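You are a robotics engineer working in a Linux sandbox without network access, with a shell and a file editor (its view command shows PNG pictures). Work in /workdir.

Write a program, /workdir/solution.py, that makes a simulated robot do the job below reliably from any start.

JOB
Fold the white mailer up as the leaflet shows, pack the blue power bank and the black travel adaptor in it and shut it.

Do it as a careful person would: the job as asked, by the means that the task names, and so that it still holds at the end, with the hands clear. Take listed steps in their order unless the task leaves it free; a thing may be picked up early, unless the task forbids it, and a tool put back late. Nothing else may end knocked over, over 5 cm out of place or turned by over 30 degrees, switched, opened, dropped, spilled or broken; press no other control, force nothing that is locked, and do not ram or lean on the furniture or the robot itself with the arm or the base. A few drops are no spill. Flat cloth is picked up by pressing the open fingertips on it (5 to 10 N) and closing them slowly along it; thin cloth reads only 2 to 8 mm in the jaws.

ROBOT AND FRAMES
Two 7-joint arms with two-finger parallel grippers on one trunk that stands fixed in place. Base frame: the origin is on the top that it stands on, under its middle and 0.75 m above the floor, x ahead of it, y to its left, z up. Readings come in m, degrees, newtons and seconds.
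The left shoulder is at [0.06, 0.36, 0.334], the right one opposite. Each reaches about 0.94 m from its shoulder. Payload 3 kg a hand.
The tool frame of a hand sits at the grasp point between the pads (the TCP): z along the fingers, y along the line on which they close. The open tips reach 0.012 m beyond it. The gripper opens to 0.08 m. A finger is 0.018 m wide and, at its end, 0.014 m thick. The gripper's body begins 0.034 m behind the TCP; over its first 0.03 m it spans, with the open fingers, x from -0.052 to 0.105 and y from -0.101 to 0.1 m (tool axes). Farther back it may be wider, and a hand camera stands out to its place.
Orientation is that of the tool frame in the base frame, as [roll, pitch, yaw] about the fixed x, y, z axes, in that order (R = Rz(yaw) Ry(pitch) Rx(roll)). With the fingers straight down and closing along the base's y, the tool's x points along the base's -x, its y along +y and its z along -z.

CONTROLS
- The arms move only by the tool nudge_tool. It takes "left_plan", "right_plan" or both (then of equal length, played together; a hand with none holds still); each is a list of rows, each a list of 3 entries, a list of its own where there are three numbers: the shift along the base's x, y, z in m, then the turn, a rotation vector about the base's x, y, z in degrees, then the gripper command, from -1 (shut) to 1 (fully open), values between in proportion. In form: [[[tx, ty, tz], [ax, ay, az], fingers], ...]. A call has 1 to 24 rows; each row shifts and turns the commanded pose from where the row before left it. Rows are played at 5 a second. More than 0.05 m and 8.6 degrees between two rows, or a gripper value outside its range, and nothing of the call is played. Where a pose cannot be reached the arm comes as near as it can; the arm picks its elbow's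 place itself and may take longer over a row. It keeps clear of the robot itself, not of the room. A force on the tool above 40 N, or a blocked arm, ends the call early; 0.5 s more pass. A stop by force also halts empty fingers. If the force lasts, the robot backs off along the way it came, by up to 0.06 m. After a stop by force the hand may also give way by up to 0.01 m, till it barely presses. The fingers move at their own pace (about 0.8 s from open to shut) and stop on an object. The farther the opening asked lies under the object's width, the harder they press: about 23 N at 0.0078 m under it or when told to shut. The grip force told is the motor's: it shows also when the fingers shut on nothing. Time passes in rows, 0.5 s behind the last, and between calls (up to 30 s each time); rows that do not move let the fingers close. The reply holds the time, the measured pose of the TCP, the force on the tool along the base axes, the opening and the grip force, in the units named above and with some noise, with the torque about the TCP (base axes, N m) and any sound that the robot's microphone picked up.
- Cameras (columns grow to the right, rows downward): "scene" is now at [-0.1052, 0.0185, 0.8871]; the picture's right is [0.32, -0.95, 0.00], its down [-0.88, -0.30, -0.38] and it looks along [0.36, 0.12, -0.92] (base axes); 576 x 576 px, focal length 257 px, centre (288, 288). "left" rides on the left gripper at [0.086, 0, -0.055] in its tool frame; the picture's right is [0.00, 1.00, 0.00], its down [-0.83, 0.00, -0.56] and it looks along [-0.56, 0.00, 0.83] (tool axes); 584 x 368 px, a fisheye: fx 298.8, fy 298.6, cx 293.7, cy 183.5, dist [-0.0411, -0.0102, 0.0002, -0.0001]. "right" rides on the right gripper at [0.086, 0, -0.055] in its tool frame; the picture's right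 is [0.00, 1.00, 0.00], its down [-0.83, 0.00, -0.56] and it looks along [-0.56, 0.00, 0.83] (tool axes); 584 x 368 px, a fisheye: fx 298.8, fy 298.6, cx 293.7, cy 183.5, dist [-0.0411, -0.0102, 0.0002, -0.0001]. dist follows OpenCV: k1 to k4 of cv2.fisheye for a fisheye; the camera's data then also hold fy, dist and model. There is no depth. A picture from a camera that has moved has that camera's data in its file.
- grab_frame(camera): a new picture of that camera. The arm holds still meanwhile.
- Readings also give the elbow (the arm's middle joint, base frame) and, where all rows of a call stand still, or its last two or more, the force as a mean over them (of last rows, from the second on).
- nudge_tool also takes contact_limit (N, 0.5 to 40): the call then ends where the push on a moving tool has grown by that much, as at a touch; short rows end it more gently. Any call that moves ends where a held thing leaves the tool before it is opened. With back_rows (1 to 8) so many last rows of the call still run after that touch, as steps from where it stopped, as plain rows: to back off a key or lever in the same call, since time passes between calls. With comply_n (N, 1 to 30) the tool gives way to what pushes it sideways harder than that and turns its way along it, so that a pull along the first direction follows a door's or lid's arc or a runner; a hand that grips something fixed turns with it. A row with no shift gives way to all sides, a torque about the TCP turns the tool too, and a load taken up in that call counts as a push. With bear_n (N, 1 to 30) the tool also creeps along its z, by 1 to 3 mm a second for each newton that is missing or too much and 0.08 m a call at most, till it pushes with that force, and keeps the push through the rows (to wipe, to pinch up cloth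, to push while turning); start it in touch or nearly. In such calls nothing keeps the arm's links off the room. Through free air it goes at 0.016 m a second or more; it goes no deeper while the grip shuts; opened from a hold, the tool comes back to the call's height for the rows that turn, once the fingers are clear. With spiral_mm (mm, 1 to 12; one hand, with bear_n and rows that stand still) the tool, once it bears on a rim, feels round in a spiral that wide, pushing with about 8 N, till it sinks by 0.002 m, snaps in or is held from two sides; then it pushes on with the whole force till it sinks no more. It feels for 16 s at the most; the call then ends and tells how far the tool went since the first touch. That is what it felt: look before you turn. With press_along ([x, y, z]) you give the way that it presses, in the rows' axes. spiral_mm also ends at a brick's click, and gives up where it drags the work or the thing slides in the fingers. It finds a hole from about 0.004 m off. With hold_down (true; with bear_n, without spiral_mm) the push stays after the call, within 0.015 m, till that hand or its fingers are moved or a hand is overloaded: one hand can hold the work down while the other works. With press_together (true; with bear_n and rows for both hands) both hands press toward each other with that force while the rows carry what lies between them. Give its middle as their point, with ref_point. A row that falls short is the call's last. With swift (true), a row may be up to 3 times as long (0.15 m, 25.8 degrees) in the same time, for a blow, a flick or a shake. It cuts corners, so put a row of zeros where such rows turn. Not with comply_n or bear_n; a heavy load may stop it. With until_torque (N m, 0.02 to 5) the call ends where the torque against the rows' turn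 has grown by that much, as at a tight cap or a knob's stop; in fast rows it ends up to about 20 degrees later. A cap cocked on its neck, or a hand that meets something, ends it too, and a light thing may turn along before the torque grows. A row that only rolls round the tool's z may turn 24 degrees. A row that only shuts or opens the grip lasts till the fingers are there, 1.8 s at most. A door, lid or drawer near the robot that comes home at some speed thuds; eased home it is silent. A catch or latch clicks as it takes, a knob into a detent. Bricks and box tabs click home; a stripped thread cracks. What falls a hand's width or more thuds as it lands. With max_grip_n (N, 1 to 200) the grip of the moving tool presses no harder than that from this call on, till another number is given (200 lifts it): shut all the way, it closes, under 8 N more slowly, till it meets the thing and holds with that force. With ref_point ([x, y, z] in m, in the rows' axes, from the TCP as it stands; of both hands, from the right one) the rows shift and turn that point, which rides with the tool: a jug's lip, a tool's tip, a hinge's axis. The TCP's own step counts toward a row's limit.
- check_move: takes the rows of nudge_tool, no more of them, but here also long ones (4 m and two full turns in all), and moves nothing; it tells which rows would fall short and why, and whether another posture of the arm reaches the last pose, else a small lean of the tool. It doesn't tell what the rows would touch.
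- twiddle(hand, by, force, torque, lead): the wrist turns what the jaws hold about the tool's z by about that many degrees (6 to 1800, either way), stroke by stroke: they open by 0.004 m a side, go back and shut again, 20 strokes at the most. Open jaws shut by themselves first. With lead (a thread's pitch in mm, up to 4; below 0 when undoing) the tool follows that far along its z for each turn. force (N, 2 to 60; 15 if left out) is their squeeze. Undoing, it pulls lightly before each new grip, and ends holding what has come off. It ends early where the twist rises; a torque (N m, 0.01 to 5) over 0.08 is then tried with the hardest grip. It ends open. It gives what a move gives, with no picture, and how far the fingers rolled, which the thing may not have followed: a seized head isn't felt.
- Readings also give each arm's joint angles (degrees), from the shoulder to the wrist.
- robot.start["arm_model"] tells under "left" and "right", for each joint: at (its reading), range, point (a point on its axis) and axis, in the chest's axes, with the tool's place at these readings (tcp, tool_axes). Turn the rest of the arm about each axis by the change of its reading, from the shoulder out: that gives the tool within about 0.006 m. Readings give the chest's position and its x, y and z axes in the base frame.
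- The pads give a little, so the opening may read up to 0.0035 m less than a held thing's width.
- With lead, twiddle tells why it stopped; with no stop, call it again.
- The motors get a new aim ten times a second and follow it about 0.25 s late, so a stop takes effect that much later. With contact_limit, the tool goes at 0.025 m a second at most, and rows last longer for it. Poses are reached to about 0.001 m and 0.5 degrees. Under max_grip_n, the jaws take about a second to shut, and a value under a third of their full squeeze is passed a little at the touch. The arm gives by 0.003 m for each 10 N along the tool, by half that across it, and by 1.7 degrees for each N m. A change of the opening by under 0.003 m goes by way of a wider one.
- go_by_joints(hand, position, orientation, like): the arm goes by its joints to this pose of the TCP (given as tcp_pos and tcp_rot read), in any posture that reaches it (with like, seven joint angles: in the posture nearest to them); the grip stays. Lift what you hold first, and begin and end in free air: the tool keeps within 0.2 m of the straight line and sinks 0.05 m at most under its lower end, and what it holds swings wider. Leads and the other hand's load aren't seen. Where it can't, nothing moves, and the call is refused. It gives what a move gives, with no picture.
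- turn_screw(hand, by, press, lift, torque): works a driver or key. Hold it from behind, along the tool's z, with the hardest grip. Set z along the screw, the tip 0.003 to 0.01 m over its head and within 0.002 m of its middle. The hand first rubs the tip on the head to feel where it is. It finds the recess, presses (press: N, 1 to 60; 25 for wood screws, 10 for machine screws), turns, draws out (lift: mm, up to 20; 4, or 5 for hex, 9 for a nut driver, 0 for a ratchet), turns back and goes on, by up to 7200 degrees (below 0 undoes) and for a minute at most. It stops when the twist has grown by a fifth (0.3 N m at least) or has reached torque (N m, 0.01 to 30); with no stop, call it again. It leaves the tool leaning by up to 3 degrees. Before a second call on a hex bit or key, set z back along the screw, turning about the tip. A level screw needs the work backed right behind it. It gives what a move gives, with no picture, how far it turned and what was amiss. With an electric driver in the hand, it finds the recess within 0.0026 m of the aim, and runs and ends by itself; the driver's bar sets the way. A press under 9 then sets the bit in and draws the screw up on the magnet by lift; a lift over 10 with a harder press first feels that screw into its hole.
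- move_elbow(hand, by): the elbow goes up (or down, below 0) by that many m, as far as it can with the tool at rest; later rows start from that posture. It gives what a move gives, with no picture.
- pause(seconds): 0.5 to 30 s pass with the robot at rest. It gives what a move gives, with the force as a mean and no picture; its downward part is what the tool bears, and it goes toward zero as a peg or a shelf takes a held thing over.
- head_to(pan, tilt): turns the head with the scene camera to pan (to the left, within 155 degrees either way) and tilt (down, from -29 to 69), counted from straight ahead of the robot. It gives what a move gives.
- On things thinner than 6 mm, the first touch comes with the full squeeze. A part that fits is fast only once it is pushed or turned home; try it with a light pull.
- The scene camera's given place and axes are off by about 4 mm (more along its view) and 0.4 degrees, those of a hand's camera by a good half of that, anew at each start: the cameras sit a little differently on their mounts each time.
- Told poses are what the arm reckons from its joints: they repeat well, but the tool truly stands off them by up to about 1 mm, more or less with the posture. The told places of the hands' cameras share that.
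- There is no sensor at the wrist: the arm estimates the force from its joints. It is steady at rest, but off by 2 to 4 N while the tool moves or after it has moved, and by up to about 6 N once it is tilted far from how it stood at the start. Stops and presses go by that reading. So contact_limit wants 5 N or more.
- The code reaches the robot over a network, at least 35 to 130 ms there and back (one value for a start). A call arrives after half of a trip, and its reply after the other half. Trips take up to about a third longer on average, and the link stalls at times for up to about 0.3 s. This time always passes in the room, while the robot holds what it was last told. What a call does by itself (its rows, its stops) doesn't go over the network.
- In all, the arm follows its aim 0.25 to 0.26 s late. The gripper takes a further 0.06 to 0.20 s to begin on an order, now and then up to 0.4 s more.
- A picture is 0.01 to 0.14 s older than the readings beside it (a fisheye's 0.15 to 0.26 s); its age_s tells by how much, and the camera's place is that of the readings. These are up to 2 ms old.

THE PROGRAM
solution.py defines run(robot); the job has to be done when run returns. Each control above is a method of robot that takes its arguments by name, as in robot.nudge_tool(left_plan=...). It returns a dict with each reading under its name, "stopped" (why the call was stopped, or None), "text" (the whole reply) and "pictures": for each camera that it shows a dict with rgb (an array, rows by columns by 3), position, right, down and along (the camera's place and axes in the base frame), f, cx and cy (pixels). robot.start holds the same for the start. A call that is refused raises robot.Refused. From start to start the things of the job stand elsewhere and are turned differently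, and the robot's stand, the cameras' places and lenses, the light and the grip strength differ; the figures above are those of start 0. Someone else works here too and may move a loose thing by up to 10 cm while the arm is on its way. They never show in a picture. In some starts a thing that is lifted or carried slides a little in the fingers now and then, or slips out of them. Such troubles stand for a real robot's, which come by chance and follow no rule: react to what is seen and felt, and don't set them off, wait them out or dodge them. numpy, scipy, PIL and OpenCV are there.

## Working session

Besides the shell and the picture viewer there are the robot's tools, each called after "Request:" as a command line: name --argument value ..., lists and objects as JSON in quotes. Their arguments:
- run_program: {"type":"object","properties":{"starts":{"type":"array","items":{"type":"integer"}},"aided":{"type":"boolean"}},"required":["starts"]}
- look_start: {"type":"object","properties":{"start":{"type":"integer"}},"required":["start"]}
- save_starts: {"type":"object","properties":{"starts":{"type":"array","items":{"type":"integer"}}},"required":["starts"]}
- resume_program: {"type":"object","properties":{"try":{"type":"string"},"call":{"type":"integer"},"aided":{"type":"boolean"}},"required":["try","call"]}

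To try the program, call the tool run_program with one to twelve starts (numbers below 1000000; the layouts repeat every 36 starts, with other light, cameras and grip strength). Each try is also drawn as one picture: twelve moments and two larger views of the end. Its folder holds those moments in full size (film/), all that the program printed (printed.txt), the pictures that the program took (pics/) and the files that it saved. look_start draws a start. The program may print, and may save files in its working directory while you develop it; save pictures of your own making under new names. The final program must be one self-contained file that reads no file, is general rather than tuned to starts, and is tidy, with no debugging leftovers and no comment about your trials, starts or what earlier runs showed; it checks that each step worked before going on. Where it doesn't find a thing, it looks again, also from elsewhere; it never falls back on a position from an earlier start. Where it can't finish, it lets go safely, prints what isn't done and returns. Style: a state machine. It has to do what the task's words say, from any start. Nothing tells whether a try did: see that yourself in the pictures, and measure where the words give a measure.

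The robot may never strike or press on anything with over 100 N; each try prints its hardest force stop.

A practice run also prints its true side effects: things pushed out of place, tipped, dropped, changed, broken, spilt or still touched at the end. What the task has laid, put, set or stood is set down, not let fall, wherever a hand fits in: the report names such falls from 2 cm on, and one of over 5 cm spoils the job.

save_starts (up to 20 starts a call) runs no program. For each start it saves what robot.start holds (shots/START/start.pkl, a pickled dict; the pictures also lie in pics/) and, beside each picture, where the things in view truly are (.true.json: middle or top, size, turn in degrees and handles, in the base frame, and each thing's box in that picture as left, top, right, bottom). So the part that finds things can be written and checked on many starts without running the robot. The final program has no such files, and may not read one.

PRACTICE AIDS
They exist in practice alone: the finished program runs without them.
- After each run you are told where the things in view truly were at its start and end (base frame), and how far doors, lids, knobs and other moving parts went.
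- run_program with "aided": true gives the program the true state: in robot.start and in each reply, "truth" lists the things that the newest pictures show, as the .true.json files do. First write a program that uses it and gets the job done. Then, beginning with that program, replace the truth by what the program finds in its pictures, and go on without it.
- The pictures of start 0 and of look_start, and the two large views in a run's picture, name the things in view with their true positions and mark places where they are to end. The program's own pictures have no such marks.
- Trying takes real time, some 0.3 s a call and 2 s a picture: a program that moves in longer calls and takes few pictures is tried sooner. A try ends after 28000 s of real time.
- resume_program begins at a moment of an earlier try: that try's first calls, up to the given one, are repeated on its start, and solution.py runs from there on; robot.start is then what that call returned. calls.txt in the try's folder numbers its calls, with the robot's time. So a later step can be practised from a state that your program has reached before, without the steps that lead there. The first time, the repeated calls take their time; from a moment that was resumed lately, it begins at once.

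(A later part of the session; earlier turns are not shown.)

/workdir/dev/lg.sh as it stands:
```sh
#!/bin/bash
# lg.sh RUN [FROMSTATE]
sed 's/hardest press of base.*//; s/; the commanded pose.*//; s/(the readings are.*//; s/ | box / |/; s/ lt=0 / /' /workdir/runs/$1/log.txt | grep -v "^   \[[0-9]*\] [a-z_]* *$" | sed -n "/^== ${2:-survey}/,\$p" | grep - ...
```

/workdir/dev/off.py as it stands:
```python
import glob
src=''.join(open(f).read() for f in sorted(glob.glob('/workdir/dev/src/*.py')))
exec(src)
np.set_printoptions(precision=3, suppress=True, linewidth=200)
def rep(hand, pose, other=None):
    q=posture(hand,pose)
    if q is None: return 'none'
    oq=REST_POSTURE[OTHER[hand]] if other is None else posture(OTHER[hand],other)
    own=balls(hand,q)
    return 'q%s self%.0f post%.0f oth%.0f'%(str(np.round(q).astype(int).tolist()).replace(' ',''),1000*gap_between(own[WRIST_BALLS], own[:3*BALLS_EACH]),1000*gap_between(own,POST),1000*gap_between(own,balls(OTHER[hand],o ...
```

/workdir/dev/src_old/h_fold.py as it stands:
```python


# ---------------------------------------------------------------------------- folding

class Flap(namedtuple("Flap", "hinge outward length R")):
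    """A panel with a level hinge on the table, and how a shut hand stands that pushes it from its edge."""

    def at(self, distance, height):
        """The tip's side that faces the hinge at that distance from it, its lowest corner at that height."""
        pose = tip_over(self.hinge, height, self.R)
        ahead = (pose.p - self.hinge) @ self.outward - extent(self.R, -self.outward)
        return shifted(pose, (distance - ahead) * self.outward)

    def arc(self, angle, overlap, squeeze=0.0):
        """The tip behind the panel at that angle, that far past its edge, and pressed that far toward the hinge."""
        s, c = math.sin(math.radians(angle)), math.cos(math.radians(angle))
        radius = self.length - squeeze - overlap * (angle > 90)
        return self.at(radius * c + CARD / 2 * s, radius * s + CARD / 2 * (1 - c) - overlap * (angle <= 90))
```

```bash
cd /workdir; cat dev/src/h_fold.py
```

```text
# ---------------------------------------------------------------------------- folding

# Where the mailer has to lie for each step, so that both arms have room and the table still bears it.
FLAT_PLACE = Place(0.052, 0, -90)
WING_PLACE = Place(0.122, 0, -90)
BACK_PLACE = Place(0.16, 0, -90)
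SIDE_PLACE = {"left": Place(0.292, -0.04, -90), "right": Place(0.292, 0.075, -90)}
LAST_WALL_PLACE = Place(0.334, -0.077, -83)
PACK_PLACE = Place(0.28, 0, -90)

SPRUNG = 16  # The angle at which a panel rests after its first lift.
# Angles of a side's outer wall and of its inner wall against that, as the side is first lifted and then rolled.
SIDE_LIFT = ((3, 11), (7, 13), (10, 15), (13, 19), (16, 23), (19, 26), (25, 29), (31, 32), (38, 35), (45, 38), (50, 42))
SIDE_RAISE = ((18, 2), (22, 3), (25, 5), (27, 11), (28, 22), (33, 25), (38, 29), (45, 33), (52, 37), (62, 41), (75, 46))
SIDE_ROLL = ((87, 55), (90, 70), (90, 80), (90, 90))
# Opening, X and height of fingertips that squeeze a side; they rise as its tabs ride up on the bottom.
SIDE_SQUEEZE = ((0.04, 0.0755, 0.033), (0.032, 0.0795, 0.033), (0.024, 0.0835, 0.032), (0.02, 0.085, 0.0335),
                (0.016, 0.087, 0.0355), (0.012, 0.0885, 0.0375), (0.0085, 0.0895, 0.039))
# Slope of the lid, distance of the rear fingertip from its hinge, and opening, as the lid is shut.
LID_SHUT = ((133, 0.11, 0.044), (133, 0.103, 0.044), (133, 0.095, 0.048), (133, 0.085, 0.052), (134, 0.077, 0.052),
            (139, 0.07, 0.052), (143, 0.066, 0.052), (148, 0.065, 0.052), (154, 0.065, 0.052), (157, 0.065, 0.058))
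LID_HOME = ((159, 0.065, 0.066), (161, 0.065, 0.073), (164, 0.066, 0.08), (172, 0.066, 0.08), (178, 0.066, 0.08),
            (183, 0.066, 0.08))


def slope(degrees):
    return heading(degrees)[:2]


def side_edge(outer, inner, length=0.07):
    """X and height of the point on the outside of an inner wall that lies that far from its hinge."""
    return (vec(0.093, CARD / 2) + 0.073 * slope(outer) + 0.007 * slope(outer + inner / 2)
            + length * slope(outer + inner) + CARD / 2 * slope(outer + inner - 90))


def lifted(shape, hand):
    """Whether a finger gets behind the free edge of a side."""
    outer, top, inner = (shape.angles[name] for name in of(hand, SIDE_PARTS))
    return side_edge(outer, top + inner)[1] > 0.043


def near(place, goal, distance=0.012, angle=3.0):
    return np.linalg.norm(place.at() - goal.at()) < distance and abs(wrap(place.yaw - goal.yaw)) < angle


class Flap(namedtuple("Flap", "hinge outward length R")):
    """A panel with a level hinge on the table, and how a shut hand stands that pushes it from its edge."""

    def at(self, distance, height):
        """The tip's side that faces the hinge at that distance from it, its lowest corner at that height."""
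        pose = tip_over(self.hinge, height, self.R)
        ahead = (pose.p - self.hinge) @ self.outward - extent(self.R, -self.outward)
        return shifted(pose, (distance - ahead) * self.outward)

    def beyond(self, gap, height):
        return self.at(self.length + gap, height)

    def arc(self, angle, overlap, squeeze=0.0):
        """The tip behind the panel at that angle, that far past its edge, and pressed that far toward the hinge."""
        c, s = slope(angle)
        radius = self.length - squeeze - overlap * (angle > 90)
        return self.at(radius * c + CARD / 2 * s, radius * s + CARD / 2 * (1 - c) - overlap * (angle <= 90))


class Folder:
    """The folds of the mailer. Card springs back, so each crease is bent well past where it is to stay."""

    def __init__(self, rig, eyes):
        self.rig, self.eyes = rig, eyes

    def approach(self, hand, pose, opening):
        """Hovers over a pose and makes sure that the mailer is still where it was."""
        self.rig.hover(hand, pose, opening)
        self.eyes.confirm(hand)

    def hold_down(self, hand, pose, opening, depth=0.005):
        self.rig.rest(OTHER[hand])
        self.approach(hand, pose, opening)
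        self.rig.press(hand, pose, depth)

    def pinch(self, hand, pose, **options):
        rig = self.rig
        rig.opening[hand] = 0.01
        rig.must({hand: pose}, step=0.003)
        rig.grip(hand, 0, **options)
        if not 0.0012 < rig.gap(hand) < 0.006:
            raise Trouble("the fingers missed the card")

    # ------------------------------------------------------------------------ panels with a level hinge

    def prise(self, flaps):
        """Lifts flat panels by pushing on their cut edges, so that they stay far enough up for a finger.

        Gives the flaps as they were felt.
        """
        rig = self.rig
        heights = rig.seat({hand: flap.beyond(0.008, 0) for hand, flap in flaps.items()})
        if len(flaps) == 1:
            (hand, flap), = flaps.items()
            error = rig.find_edge(hand, flap.beyond(0, heights[hand]), flap.outward)
            flaps = {hand: flap._replace(hinge=flap.hinge + error)}
        rig.must({hand: flap.beyond(-0.003, heights[hand]) for hand, flap in flaps.items()}, step=0.002, wait=1)
        rig.must({hand: [flap.arc(angle, -heights[hand], 0.003) for angle in np.linspace(2, 47, 10)]
                  for hand, flap in flaps.items()})
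        rig.must({hand: [flap.arc(47, 0, -0.006), flap.beyond(0.01, 0.6 * flap.length)]
                  for hand, flap in flaps.items()}, step=0.012)
        return flaps

    def bend(self, flaps, start, top, overlap):
        """Pushes raised panels over to the top angle, with the tips at last that far past their edges."""
        rig = self.rig
        start = min(start, 80)
        rig.must({hand: [flap.arc(start, -0.02, -0.008), flap.arc(start, 0.011, -0.007)]
                  for hand, flap in flaps.items()}, step=0.012)
        up = np.r_[np.linspace(start, min(top, 90), math.ceil((90 - start) / 7) + 1), np.arange(top, 95, -6.0)[::-1]]
        rig.must({hand: [flap.arc(angle, np.interp(angle, (90, 120, max(top, 121)), (0.011, 0.013, overlap)),
                                  0.002 * (angle < 110)) for angle in up] for hand, flap in flaps.items()})
        rig.dwell()
        rig.must({hand: [flap.arc(angle, np.interp(angle, (120, max(top, 121)), (0.013, overlap)))
                         for angle in np.arange(top - 10, 0.55 * top - 25, -10)] for hand, flap in flaps.items()})

    def fold_flap(self, hand, flap, angle, top, overlap=0.013):
        self.rig.hover(hand, flap.beyond(0.008, 0), 0)
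        if angle < 13:
            flap = self.prise({hand: flap})[hand]
        else:
            self.rig.descend({hand: flap.arc(min(angle, 80), 0, -0.008)}, 0.02)
        self.bend({hand: flap}, max(angle, SPRUNG), top, overlap)

    def crease_tuck(self, shape):
        """The tuck flap is left springy: pressing on the front wall, it keeps the lid shut."""
        box = shape.place
        self.hold_down("left", tip_over(box.at(-0.068, 0.12), CARD, attitude(box.yaw + 18)), 0.04)
        flap = Flap(box.at(0.04, 0.254), heading(box.yaw + 90), 0.0665, attitude(box.yaw + 180))
        self.fold_flap("right", flap, shape.angles["tuck"], 112)
        self.rig.leave(*HANDS, over=0.05)

    def crease_wings(self, shape, hands):
        """Two flat wings are prised against each other; else one is folded while the other hand holds the lid."""
        rig, box = self.rig, shape.place
        broad = {hand: Flap(box.at(-SIDE[hand] * 0.082, 0.206), heading(box.yaw + 90 + 90 * SIDE[hand]), 0.063,
                            attitude(box.yaw + 90)) for hand in HANDS}
        narrow = {hand: flap._replace(R=attitude(box.yaw + 90 - 90 * SIDE[hand])) for hand, flap in broad.items()}
        if max(shape.angles[hand + " wing"] for hand in HANDS) < 9:
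            rig.hover("left", broad["left"].beyond(0.008, 0), 0)
            self.approach("right", broad["right"].beyond(0.008, 0), 0)
            self.prise(broad)
            self.bend(narrow, SPRUNG, 154, 0.024)
        else:
            hand, other = hands[0], OTHER[hands[0]]
            self.hold_down(other, tip_over(box.at(-SIDE[other] * 0.075, 0.09), CARD,
                                           attitude(box.yaw + 90 - 70 * SIDE[other])), 0)
            self.fold_flap(hand, narrow[hand], shape.angles[hand + " wing"], 154, 0.024)
        rig.leave(*HANDS, over=0.05)

    def crease_front(self, shape):
        """The wall is lifted with the left hand close to its hinge, and bent over with that hand out of its way."""
        rig, box, front = self.rig, shape.place, shape.angles["front"]
        Y, lean, top = (-0.032, 0, 76) if front < 22 else (0.042, 4, 143)
        self.hold_down("left", tip_over(box.at(-0.121, Y), CARD, attitude(box.yaw - 90, lean, box.yaw - 90)), OPEN, 0.007)
        self.fold_flap("right", Flap(box.at(0.025, -0.0615), heading(box.yaw - 90), 0.0725, attitude(box.yaw + 180)), front, top)
        rig.leave("right", over=0.05)
        rig.rest("right")
        # The push may have crept the mailer toward the table's edge.
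        rig.by("left", 0.003 * UP, step=0.002)
        rig.by("left", vec(np.clip(SIDE_PLACE["left"].x - 0.005 - box.x, -0.015, 0), 0, 0), step=0.003)
        rig.leave("left", over=0.05)

    # ------------------------------------------------------------------------ the back wall, by a wing of the lid

    @staticmethod
    def on_wing(box, back, short=0.0):
        """The right hand on the right wing, with the back wall at an angle and the lid level."""
        Y, z = vec(0.0615, CARD / 2) + (0.0725 - short) * slope(back) + (0.037, 0.03)
        return Pose(box.at(0.082, Y, z), attitude(box.yaw + 90))

    def take_wing(self, shape):
        rig, pose = self.rig, self.on_wing(shape.place, shape.angles["back"])
        self.approach("right", pose, 0.03)
        rig.descend({"right": pose}, 0.05)
        rig.must({"right": pose}, step=0.015)
        self.pinch("right", pose)

    def drop_wing(self, goal, back):
        rig = self.rig
        rig.must({"right": self.on_wing(goal, back)}, step=0.012)
        self.eyes.expect(goal)
        rig.grip("right", 0.03)
        rig.leave("right", over=0.06)

    def crease_back(self, shape):
        """The wing cranks the back wall over, the left hand making way for it, and then takes the mailer forward."""
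        rig, box, back = self.rig, BACK_PLACE, shape.angles["back"]
        close, aside = (tip_over(box.at(-0.058, Y), CARD, attitude(box.yaw + 90)) for Y in (0.016, -0.034))

        def crank(start, end):
            angles = np.linspace(start, end, math.ceil(abs(end - start) / 6.5) + 1)[1:]
            rig.must({"right": [self.on_wing(box, angle, 0.001) for angle in angles]})

        rig.rest("right")
        rig.hover("left", aside, 0.04)
        self.take_wing(shape)
        rig.must({"right": self.on_wing(box, back)}, step=0.01)
        self.eyes.expect(box)
        if back < 30:
            rig.press("left", close, 0.006)
            crank(back, 88)
            back = 36
            crank(88, back)
            rig.by("left", 0.012 * UP, step=0.006)
        rig.press("left", aside, 0.0055)
        for start, end in ((back, 90), (90, 76)):
            crank(start, 138)
            rig.dwell()
            crank(138, end)
        rig.leave("left")
        self.drop_wing(SIDE_PLACE["left"], 72)

    # ------------------------------------------------------------------------ carrying by the front wall

    @staticmethod
    def on_front(box, X, lean=0.0):
        return tip_over(box.at(X, -0.0615 - lean), 0.056, attitude(box.yaw + 180))

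    def take_front(self, shape, X):
        rig = self.rig
        start = self.on_front(shape.place, X, 0.05 * slope(shape.angles["front"])[0])
        rig.rest("left")
        self.approach("right", start, 0.03)
        rig.descend({"right": start}, 0.03)
        rig.must({"right": start}, step=0.015)
        self.pinch("right", self.on_front(shape.place, X), max_grip_n=200)

    def drop_front(self, goal, X):
        rig = self.rig
        rig.move({"right": self.on_front(goal, X)}, step=0.01)
        self.eyes.expect(goal)
        rig.grip("right", 0.03)
        rig.leave("right")

    def carry(self, shape, goal):
        if shape.angles["front"] > 60:
            self.take_front(shape, 0.03)
            self.drop_front(goal, 0.03)
        else:
            self.rig.rest("left")
            self.take_wing(shape)
            self.drop_wing(goal, shape.angles["back"])

    # ------------------------------------------------------------------------ the ears

    def turn_ear(self, shape, hand, wall):
        """On a back ear the hand leans out, so that it passes the lid's wing."""
        rig, box = self.rig, shape.place
        sx, sy = -SIDE[hand], 1 if wall == "back" else -1

        def fork(angle, lean_out=0.0):
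            c, s = slope(angle)
            along = sx * c * heading(box.yaw) - sy * s * heading(box.yaw + 90)
            lean = np.interp(angle, (50, 120), (0, 16)) if wall == "back" else 0
            point = box.at(sx * 0.09, sy * (0.0615 + lean_out)) + (0.049 if wall == "back" else 0.042) * along
            return tip_over(point, 0.05 - 0.009 * slope(lean)[1], attitude(bearing(-along), lean, bearing(along)))

        start = max(shape.angles["%s %s ear" % (hand, wall)], 0)
        rig.hover(hand, fork(start, 0.012), 0.05)
        rig.descend({hand: fork(start, 0.012)}, 0.035)
        rig.must({hand: shifted(fork(start, 0.012), 0.002 * UP)}, step=0.02)
        self.pinch(hand, fork(start), max_grip_n=12)
        rig.must({hand: [fork(angle) for angle in np.arange(153, start, -8.0)[::-1]]}, wait=1)
        rig.dwell()
        rig.must({hand: [fork(angle) for angle in np.linspace(153, 88, 9)]})
        rig.grip(hand, 0.02, max_grip_n=200)
        rig.leave(hand, over=0.04)

    def turn_ears(self, shape, hand, walls):
        box, other = shape.place, OTHER[hand]
        X = 0.175 if other == "right" else -0.155
        self.hold_down(other, tip_over(box.at(X, 0.04), CARD, attitude(box.yaw + 90 - 90 * SIDE[other])), 0)
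        for wall in walls:
            self.turn_ear(shape, hand, wall)
        self.rig.leave(other, over=0.01)

    def gather_ears(self, box):
        """The left hand draws both left ears together, which stands the front and back walls up and holds the box."""
        rig = self.rig
        steps = [(opening, tip_over(box.at(-0.092, Y), z, attitude(box.yaw + turn))) for opening, Y, z, turn in (
            (0.044, 0.004, 0.07, 6), (0.036, 0.003, 0.068, 9), (0.028, 0.002, 0.066, 12), (0.02, 0.002, 0.063, 15),
            (0.012, 0.002, 0.06, 18), (0.006, 0.002, 0.057, 18), (0, 0.002, 0.056, 18))]
        rig.rest("right")
        self.approach("left", steps[0][1], steps[0][0])
        rig.descend({"left": steps[0][1]}, 0.012)
        for rig.opening["left"], pose in steps:
            rig.must({"left": pose}, step=0.002, wait=1)

    # ------------------------------------------------------------------------ the side walls

    def lift_side(self, box, hand):
        """Prises a side up on one corner of the fingertip, gets the other corner below its edge and creases it."""
        rig, sx = self.rig, -SIDE[hand]
        upright, outward = attitude(box.yaw + 90 + 90 * sx), sx * heading(box.yaw)
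        radial = bearing(box.at(sx * 0.25) - FOOT[hand])
        first = upright.T @ (-0.009 * outward - 0.0145 * heading(box.yaw + 90)) + TIP * UP

        def touching(corner, Y, X, z, yaw, lean):
            R = about(heading(radial + 90), lean) @ about(UP, -sx * yaw) @ upright
            return Pose(box.at(sx * X, Y, z) - R @ corner, R)

        def on_first(X, z, yaw=6, lean=0):
            return touching(first, -0.0145, X, z, yaw, lean)

        height = rig.seat({hand: on_first(0.251, 0)})[hand]
        box = box.moved(rig.find_edge(hand, on_first(0.243, height), outward))
        rig.must({hand: on_first(0.24, height)}, step=0.001, wait=1)
        lift = [side_edge(0, angle, 0.0665) + (0, height) for angle in (1, 3, 6, 10)]
        rig.must({hand: [on_first(*point) for point in lift]})
        X, z = lift[-1]
        flush = on_first(X, z, 0, 15)
        second = flush.R.T @ (box.at(sx * X, 0.0145, z) - flush.p)
        rig.must({hand: [on_first(X, z, 6, lean) for lean in (4, 8, 12, 15, 15)] + [on_first(X, z, 3, 15), flush]
                  + [touching(second, 0.0145, X, z, yaw, lean) for yaw, lean in (
                      (-3, 15), (-5, 15), (-5, 15), (-5, 11), (-5, 7), (-5, 3), (-5, 0), (0, 0))]})
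        path = [side_edge(*angles) + (-0.0035 if angles[0] < 20 else -0.002, height) for angles in SIDE_LIFT]
        rig.must({hand: [touching(second, 0.0145, X, z, 0, 0) for X, z in path]}, step=0.01)
        rig.dwell(2)
        rig.must({hand: [on_first(0.19, 0.125, 0), on_first(0.24, 0.18, 0)]}, step=0.015)
        return box

    @staticmethod
    def astride_side(box, hand, X, z):
        return tip_over(box.at(-SIDE[hand] * X, 0.004), z, attitude(box.yaw + 90))

    def roll_side(self, box, hand):
        """One finger raises a side that has been lifted and rolls its inner wall over the ears."""
        rig = self.rig

        def face(X, z):
            return self.astride_side(box, hand, X + 0.0145 + rig.opening[hand] / 2, z)

        def behind(outer, inner, squeeze=0.0):
            over = outer + inner > 90
            X, z = side_edge(outer, inner, 0.07 - 0.015 * over)
            return face(X - squeeze, z - 0.015 * (not over))

        rig.must({hand: [face(0.245, 0.08), face(0.25, 0.04)]}, step=0.015)
        rig.must({hand: [behind(*angles, 0.001) for angles in SIDE_RAISE]}, step=0.012)
        for rig.opening[hand] in (0.016, 0.032, 0.048, 0.065):
            rig.must({hand: behind(*SIDE_RAISE[-1], 0.001)})
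        rig.must({hand: [behind(*angles) for angles in SIDE_ROLL] + [face(0.033, 0.063)]}, step=0.008)
        for rig.opening[hand] in (0.056, 0.048):
            rig.must({hand: face(0.033, 0.063)})

    def catch_side(self, box, hand, outer):
        """A side that has been rolled and has sprung open again is raised by the lower finger of a leaning hand."""
        rig, outward = self.rig, -SIDE[hand] * heading(box.yaw)

        def behind(angle, gap, lean):
            X, z = vec(0.093, CARD / 2) + 0.0615 * slope(angle) + (0.0025 + gap) * slope(angle - 90)
            R = attitude(box.yaw + 90, lean, bearing(outward))
            across = R[:, 1] * np.sign(R[:, 1] @ outward)
            return Pose(box.at(0, 0.004, z) + X * outward - TIP * R[:, 2] - rig.opening[hand] / 2 * across, R)

        rig.opening[hand] = 0.07
        start = behind(outer, 0.016, 28)
        over = shifted(start, -0.045 * start.R[:, 2])
        rig.hover(hand, over, 0.07)
        rig.descend({hand: over}, 0)
        rig.must({hand: start}, step=0.008)
        for angle, rig.opening[hand] in zip(np.linspace(outer, 80, 4), (0.07, 0.063, 0.056, 0.048)):
            rig.must({hand: behind(angle, 0, 28)}, step=0.006)
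        rig.must({hand: [behind(90, 0, lean) for lean in (28, 21, 14, 7, 0)]}, step=0.006)

    def squeeze_side(self, box, hand):
        """The fingers go down astride a side that is rolled over, and close on it."""
        rig = self.rig
        rig.must({hand: self.astride_side(box, hand, 0.0715, 0.033)}, step=0.005)
        rig.clicks = 0
        for rig.opening[hand], X, z in SIDE_SQUEEZE:
            rig.must({hand: self.astride_side(box, hand, X, z)}, step=0.002, wait=1 if rig.opening[hand] > 0.022 else 2)
        self.squeeze_home(box, hand)

    def squeeze_home(self, box, hand):
        """With the fingers astride a side: squeezes it and pushes it down till both tabs have clicked."""
        rig = self.rig
        for force in (7, 12, 20, 9):
            rig.opening[hand] = 0.014
            rig.must({hand: self.astride_side(box, hand, 0.0895, 0.039)}, step=0.003, wait=2)
            if rig.clicks >= 2:
                break
            rig.opening[hand] = 0
            rig.must({hand: self.astride_side(box, hand, 0.0885, 0.039)}, wait=4, max_grip_n=force)
            for z in (0.034, 0.031, 0.029, 0.027, 0.025):
                if rig.clicks < 2 and rig.force(hand)[2] < 22:
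                    rig.move({hand: self.astride_side(box, hand, 0.0885, z)}, step=0.002, wait=1)
        rig.grip(hand, 0.03, max_grip_n=200)
        rig.leave(hand, over=0.055)

    def squeeze_again(self, shape, hand):
        """For a side that stands, though its tabs were not heard."""
        pose = self.astride_side(shape.place, hand, 0.0835, 0.039)
        self.rig.rest(OTHER[hand])
        self.approach(hand, pose, 0.045)
        self.rig.descend({hand: pose}, 0.045)
        self.rig.must({hand: pose}, step=0.008)
        self.squeeze_home(shape.place, hand)

    def look_at_side(self, box, hand):
        self.rig.hover(hand, tip_over(box.at(-SIDE[hand] * 0.26), 0, attitude(box.yaw + 90 - 90 * SIDE[hand])), 0)
        self.eyes.expect(box)
        return self.eyes.glance(hand)

    def fold_side(self, box, hand):
        """Goes on with a side from where it stands: flat, lifted, or rolled and sprung open."""
        shape = self.look_at_side(box, hand)
        if not lifted(shape, hand):
            shape = self.look_at_side(self.lift_side(shape.place, hand), hand)
        if not lifted(shape, hand):
            raise Trouble("the side did not stay up")
        outer, top, inner = (shape.angles[name] for name in of(hand, SIDE_PARTS))
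        if outer > 30 and top + inner > 70:
            self.catch_side(shape.place, hand, outer)
        else:
            self.roll_side(shape.place, hand)
        self.squeeze_side(shape.place, hand)

    def fold_right_side(self, shape):
        self.gather_ears(shape.place)
        self.fold_side(shape.place, "right")
        self.rig.leave("left")

    def fold_left_side(self, shape):
        rig = self.rig
        self.take_front(shape, 0.07)
        try:
            hold = self.on_front(LAST_WALL_PLACE, 0.07)
            rig.must({"right": hold}, step=0.01)
            rig.must({"right": shifted(hold, -0.003 * UP)}, step=0.001)
            self.fold_side(LAST_WALL_PLACE, "left")
        finally:
            rig.let_go("left")
            rig.rest("left")
            self.drop_front(PACK_PLACE, 0.07)

    # ------------------------------------------------------------------------ the lid

    def raise_lid(self, box, start):
        """Creases the lid till it rests half shut; the finger slides toward the hinge, so that the mailer does not tip."""
        rig, R = self.rig, attitude(box.yaw + 90, 20, box.yaw + 90)

        def behind(angle, gap):
            past = angle > 70
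            distance = np.interp(angle, (80, 105, 130, 150), (0.11, 0.1, 0.089, 0.083)) if past else 0.1215
            Y, z = (LID_HINGE + distance * slope(angle) + CARD / 2 * slope(angle - 90)
                    + 0.0103 * slope(-20) + TIP * past * slope(70))
            return Pose(box.at(0, Y + gap, z), R)

        self.approach("right", shifted(behind(start, 0.04), 0.06 * UP), 0)
        rig.must({"right": [behind(start, 0.04), behind(start, 0.015)]}, step=0.02)
        rig.must({"right": [behind(start, 0)] + [behind(angle, -0.002) for angle in np.arange(140, start, -5)[::-1]]},
                 step=0.012)
        for angle in (147, 154, 161, 168):
            rig.must({"right": behind(angle, 0)}, step=0.006)
            if rig.force("right")[2] > 18:
                raise Trouble("the lid met something")
        rig.dwell()
        rig.must({"right": [behind(angle, 0) for angle in np.arange(160, 105, -8)]})
        rig.must({"right": [behind(112, 0.015), shifted(behind(112, 0.015), 0.07 * UP)]}, step=0.02)

    def tuck_lid(self, box, start):
        """Astride the lid's front crease, one right finger pushes the lid down and the other steers the tuck flap in.

        Meanwhile the left fingers stand behind the back wall, or the flap would push the mailer away.
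        """
        rig = self.rig

        def astride(angle, distance):
            Y, z = LID_HINGE + distance * slope(angle) + CARD / 2 * slope(angle - 90)
            return tip_over(box.at(0, Y - rig.opening["right"] / 2), z, attitude(box.yaw + 180))

        def behind(X, gap, height):
            return tip_over(box.at(X, 0.07 + gap), 0.058 + height, attitude(box.yaw - 90, 38, box.yaw + 90))

        def follow(steps):
            for angle, distance, rig.opening["right"] in steps:
                rig.must({"right": astride(max(angle, start + 3), distance)}, step=0.006)
                if rig.force("right")[2] > 18 and angle < 175:
                    raise Trouble("the lid met something")

        rig.opening["right"] = LID_SHUT[0][2]
        first = shifted(astride(start, 0.12), 0.008 * heading(box.yaw + 90))
        rig.hover("left", behind(-0.19, 0.035, 0.05), 0.05)
        rig.must({"left": behind(-0.19, 0.035, 0.05)})
        self.approach("right", shifted(first, 0.055 * UP), LID_SHUT[0][2])
        rig.must({"right": shifted(first, 0.055 * UP)}, wait=3)
        rig.must({"right": shifted(first, -0.006 * UP)}, step=0.008)
        follow(LID_SHUT[:1])
        try:
            rig.must({"left": [behind(-0.08, 0.035, 0.035), behind(0, 0.03, 0.02), behind(0, 0.015, 0)]}, step=0.02)
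            rig.must({"left": behind(0, -0.001, 0)}, step=0.004)
            follow(LID_SHUT[1:])
        finally:
            rig.move({"left": [behind(0, 0.03, 0.005), behind(-0.08, 0.05, 0.035), behind(-0.19, 0.05, 0.05)]}, step=0.02)
        follow(LID_HOME)
        rig.dwell()
        rig.by("right", 0.03 * UP, step=0.006)
        rig.leave(*HANDS)

    def press_lid(self, box):
        pose = tip_over(box.at(0, -0.035), 0.0755, attitude(box.yaw + 180))
        self.approach("right", pose, 0)
        self.rig.descend({"right": pose}, 0.035)
        self.rig.move({"right": shifted(pose, -0.004 * UP)}, step=0.004)
        self.rig.dwell()
        self.rig.leave("right")

    def work_lid(self, shape):
        """Does the next thing that the lid needs."""
        start = shape.angles["back"] + shape.angles["lid"]
        self.rig.rest("left")
        if start < 105:
            self.raise_lid(shape.place, start - 3)
        elif start < 155:
            self.tuck_lid(shape.place, start)
        else:
            self.press_lid(shape.place)
```

```bash
cd /workdir; cat dev/per.py | head -80; ls runs/072_start38 | head; ls runs/072_start38/pics | wc -l; dev/lg.sh 072_start38 "" 200 | head -60
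```

```text
exec(open('/workdir/dev/off.py').read()); exec(open('/workdir/dev/data.py').read())
LONG={'F':'front','B':'back','L':'lid','T':'tuck','lfe':'left front ear','rfe':'right front ear','lbe':'left back ear','rbe':'right back ear','lo':'left outer','lt':'left top','li':'left inner','ro':'right outer','rt':'right top','ri':'right inner','lw':'left wing','rw':'right wing'}
SHORT={v:k for k,v in LONG.items()}
import time
def mkviews(r, mounts):
    return [View(v['camera'], picture(v), {h: (vec(*v['joints'][h]), Pose(vec(*v['poses'][h][0]), np.array(v['poses'][h][1])), v['gaps'][h]) for h in HANDS}, mounts[v['camera']], mounts['w'+v['camera']]) for v in r['views']]
def newmounts(): return {**{c: np.zeros(6) for c in ('scene', 'left', 'right')}, **{'w'+c: np.zeros(3) for c in ('scene', 'left', 'right')}}
def truth(r): return Shape(Place(*r['box']), {v: r['ang'].get(k, 0.0) for k, v in LONG.items()})
def overlay(view, state, z=2, crop=True):
    im = np.array(view.picture['rgb']).copy(); im = (im * (0.55 + 0.45 * view.clear[..., None])).astype(np.uint8)
    im = cv2.resize(im, None, fx=z, fy=z, interpolation=cv2.INTER_CUBIC)
    px, ac, sh = (p[0] for p in rim_pixels(view, panel_frames(state[None]), np.arange(len(RIMS.panel))))
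    st = edge_strength(view, px, ac, 2).max(-1)
    for p, a, s, t in zip(px, ac, sh, st):
        if s:
            q = (p + 0.5) * z - 0.5; cv2.line(im, tuple(np.round(q).astype(int)), tuple(np.round(q + 2 * a).astype(int)), (0, 200, 0) if t > 0.5 else (255, 0, 0), 1)
    if crop:
        lo = np.clip((px.min(0) - 12) * z, 0, None).astype(int); hi = ((px.max(0) + 12) * z).astype(int); im = im[lo[1]:hi[1], lo[0]:hi[0]]
    return im

def setwood(V):
    for c in ('scene','left','right'):
        W=[v for v in V if v.camera==c]; W[0].wood[:]=wood_colour(W)
calls.txt
clutter.pkl
film
film.png
log.txt
pics
printed.txt
records.pkl
snaps.pkl
solution.py
210
[15] blank t=20 0.268,0.235,100.7 err 1.2,3.1,0.0
  table [-0.435  0.405 -0.525  1.025]
  item blue  0.192,-0.149,166 err 0.4,0.9,0.5 
  item black 0.246,0.608,2 err 1.2,-0.1,1.5 
  item blue  0.193,-0.148,167 err 1.0,1.6,1.0 
   [29] nudge_tool stopped in row 6 (left hand): the force on the tool changed by as much as was asked
[32]   set_down t=55 |267,232,101 
  item blue  0.280,0.801,153 err -0.6,-0.1,0.0 
[37] blank t=60 0.267,0.233,100.7 err 0.1,0.7,0.1
[47] blank t=82 0.301,0.285,127.7 err 0.2,0.8,0.1
[57] blank t=103 0.204,0.352,156.9 err -0.1,0.8,-0.1
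[67] blank t=122 0.165,0.431,-159.9 err 0.1,0.5,-0.0
[76] blank t=140 0.191,0.433,-140.2 err 0.2,0.6,0.1
[85] blank t=154 0.152,0.405,-129.5 err 0.3,0.7,-0.0
[94] blank t=174 0.144,0.234,-150.4 err 0.0,0.8,-0.0
[104] blank t=196 0.156,0.269,-117.4 err 0.3,0.9,-0.0
[113] blank t=217 0.103,0.089,-128.6 err 0.4,0.4,0.1
[122] blank t=232 0.084,0.101,-125.2 err 0.3,0.1,0.2
[132] blank t=252 0.088,0.147,-94.3 err 0.1,1.0,-0.1
[141] blank t=270 0.062,0.037,-101.6 err 0.5,0.5,0.0
[150] blank t=286 0.086,0.044,-90.9 err 0.6,0.4,0.1
[158] blank t=302 0.058,0.011,-91.4 err 1.0,0.9,-0.0
[186] SHAPE3 0.99 err 0.4,0.8,0.0  t=341 |57,10,-91 
   [197] nudge_tool stopped in row 12 (right hand): the force on the tool changed by as much as was asked
[213] SHAPE3 0.98 err -0.1,0.9,-0.1  t=386 |55,12,-92 T=60
[226] SHAPE3 0.99 err 0.1,1.0,-0.1  t=410 |116,3,-94 T=59
[248] SHAPE3 0.89 err 0.0,0.5,0.0  t=452 |116,4,-94 T=59 lw=87 rw=87
   [260] nudge_tool stopped in row 5 (left hand): the force on the tool passed its limit at 40 N 
[277]   crease_back t=511 |295,-41,-90 B=68 L=-74 T=59 lw=86 rw=87
[284] SHAPE3 0.90 err 0.1,1.0,0.1  t=520 |295,-41,-90 B=68 L=-74 T=59 lw=86 rw=87
   [293] nudge_tool stopped in row 7 (right hand): the force on the tool passed its limit at 40 N 
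   [297] nudge_tool stopped in row 11 (right hand): the force on the tool changed by as much as was asked
[317] SHAPE3 0.91 err 0.1,0.9,-0.1  t=577 |291,-40,-89 B=65 L=-75 T=59 lw=86 rw=87
   [328] nudge_tool stopped in row 12 (right hand): the force on the tool changed by as much as was asked
[348] SHAPE3 0.91 err 0.0,0.8,0.0  t=631 |291,-41,-88 B=64 F=2 L=-76 T=59 lw=86 rw=86
   [359] nudge_tool stopped in row 11 (right hand): the force on the tool changed by as much as was asked
[379] SHAPE3 0.91 err 0.3,1.0,0.0  t=685 |292,-41,-87 B=63 F=37 L=-76 T=59 lw=86 rw=86
[403] SHAPE3 0.91 err 0.2,1.1,-0.3  t=727 |289,-42,-87 B=63 F=79 L=-76 T=59 lw=86 rw=86
[437] SHAPE3 0.90 err 0.2,1.2,0.2  t=791 |289,-41,-87 B=68 F=79 L=-78 T=59 lbe=88 lfe=85 lw=86 rw=86
[455] SHAPE3 0.90 err 0.3,1.0,0.1  t=814 |292,73,-90 B=64 F=79 L=-78 T=59 lbe=88 lfe=85 lw=86 rw=86
[489] SHAPE3 0.87 err 0.0,0.8,-0.3  t=878 |291,74,-91 B=68 F=79 L=-79 T=59 lbe=88 lfe=85 lw=86 rbe=88 rfe=85 rw=86
[505] SHAPE2 0.89 err 0.7,0.9,-0.2 lfe+5 t=898 |297,71,-87 B=89 F=89 L=-80 T=59 lbe=85 lfe=84 lw=86 rbe=88 rfe=85 rw=86
   [509] nudge_tool stopped in row 9 (right hand): the force on the tool changed by as much as was asked
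[516]   lift_side t=924 |298,74,-87 B=90 F=88 L=-80 lbe=88 lfe=87 lw=86 rbe=88 rfe=85 rt=10 rw=86
[520] SHAPE2 0.91 err 0.3,0.6,-0.1 ro-30 PERR t=926 |298,74,-87 B=89 F=88 L=-80 T=59 lbe=88 lfe=87 lw=86 rbe=88 rfe=85 ro=51 rt=10 rw=86
[529]   roll_side t=946 |298,74,-87 B=89 F=88 lbe=88 lfe=86 lw=86 rbe=90 rfe=90 ri=8 ro=90 rt=98 rw=86
FORCED FAILURE right
   [532] nudge_tool stopped in row 3 (right hand): the held thing left the tool
[545] SHAPE3 0.83 err -0.0,0.5,-0.1  t=973 |298,75,-88 B=68 F=79 L=-80 T=59 lbe=87 lfe=85 lw=86 rbe=88 rfe=85 ri=30 ro=50 rt=58 rw=86
[561] SHAPE2 0.85 err 0.1,0.2,0.1 rfe-5 t=992 |304,73,-85 B=90 F=89 L=-80 T=59 lbe=86 lfe=85 lw=86 rbe=88 rfe=86 ri=30 ro=50 rt=58 rw=86
[569]   catch_side t=1005 |304,73,-85 B=90 F=89 lbe=86 lfe=85 lw=86 rbe=90 rfe=90 ri=35 ro=89 rt=76 rw=86
   [588] nudge_tool  heard: click, click
[591]   squeeze_side t=1035 |305,74,-85 B=90 F=89 L=-80 lbe=85 lfe=86 lw=86 rbe=90 ri=99 ro=90 rt=80 rw=86
[599] SHAPE3 0.86 err -0.8,0.9,-0.3 T+5 t=1044 |305,74,-85 B=90 F=88 L=-80 T=59 lbe=83 lfe=84 lw=86 rbe=90 rfe=90 ri=99 ro=90 rt=80 rw=86
[613] SHAPE2 0.87 err 0.3,0.6,0.0 T+6 t=1061 |335,-77,-83 B=90 F=90 L=-80 T=59 lbe=83 lfe=84 lw=86 rbe=90 rfe=90 ri=99 ro=90 rt=80 rw=86
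   [617] nudge_tool stopped in row 11 (left hand): the force on the tool changed by as much as was asked
[624]   lift_side t=1088 |335,-78,-83 B=90 F=90 L=-80 lbe=87 lfe=85 lt=8 rbe=90 ri=99 ro=90 rt=80 rw=86
[628] SHAPE2 0.93 err 0.6,0.2,0.1 T+5 lfe-5 lbe-7 lo-31 PERR t=1090 |334,-78,-83 B=90 F=90 L=-80 T=59 lbe=87 lfe=85 lo=53 lt=8 lw=86 rbe=90 rfe=90 ri=99 ro=90 rt=80 rw=86
[637]   roll_side t=1109 |335,-78,-83 B=89 F=90 lbe=90 lfe=90 li=8 lo=90 lt=98 lw=86 rbe=90 ri=99 ro=90 rt=80
   [641] nudge_tool stopped in row 4 (left hand): the held thing left the tool
```

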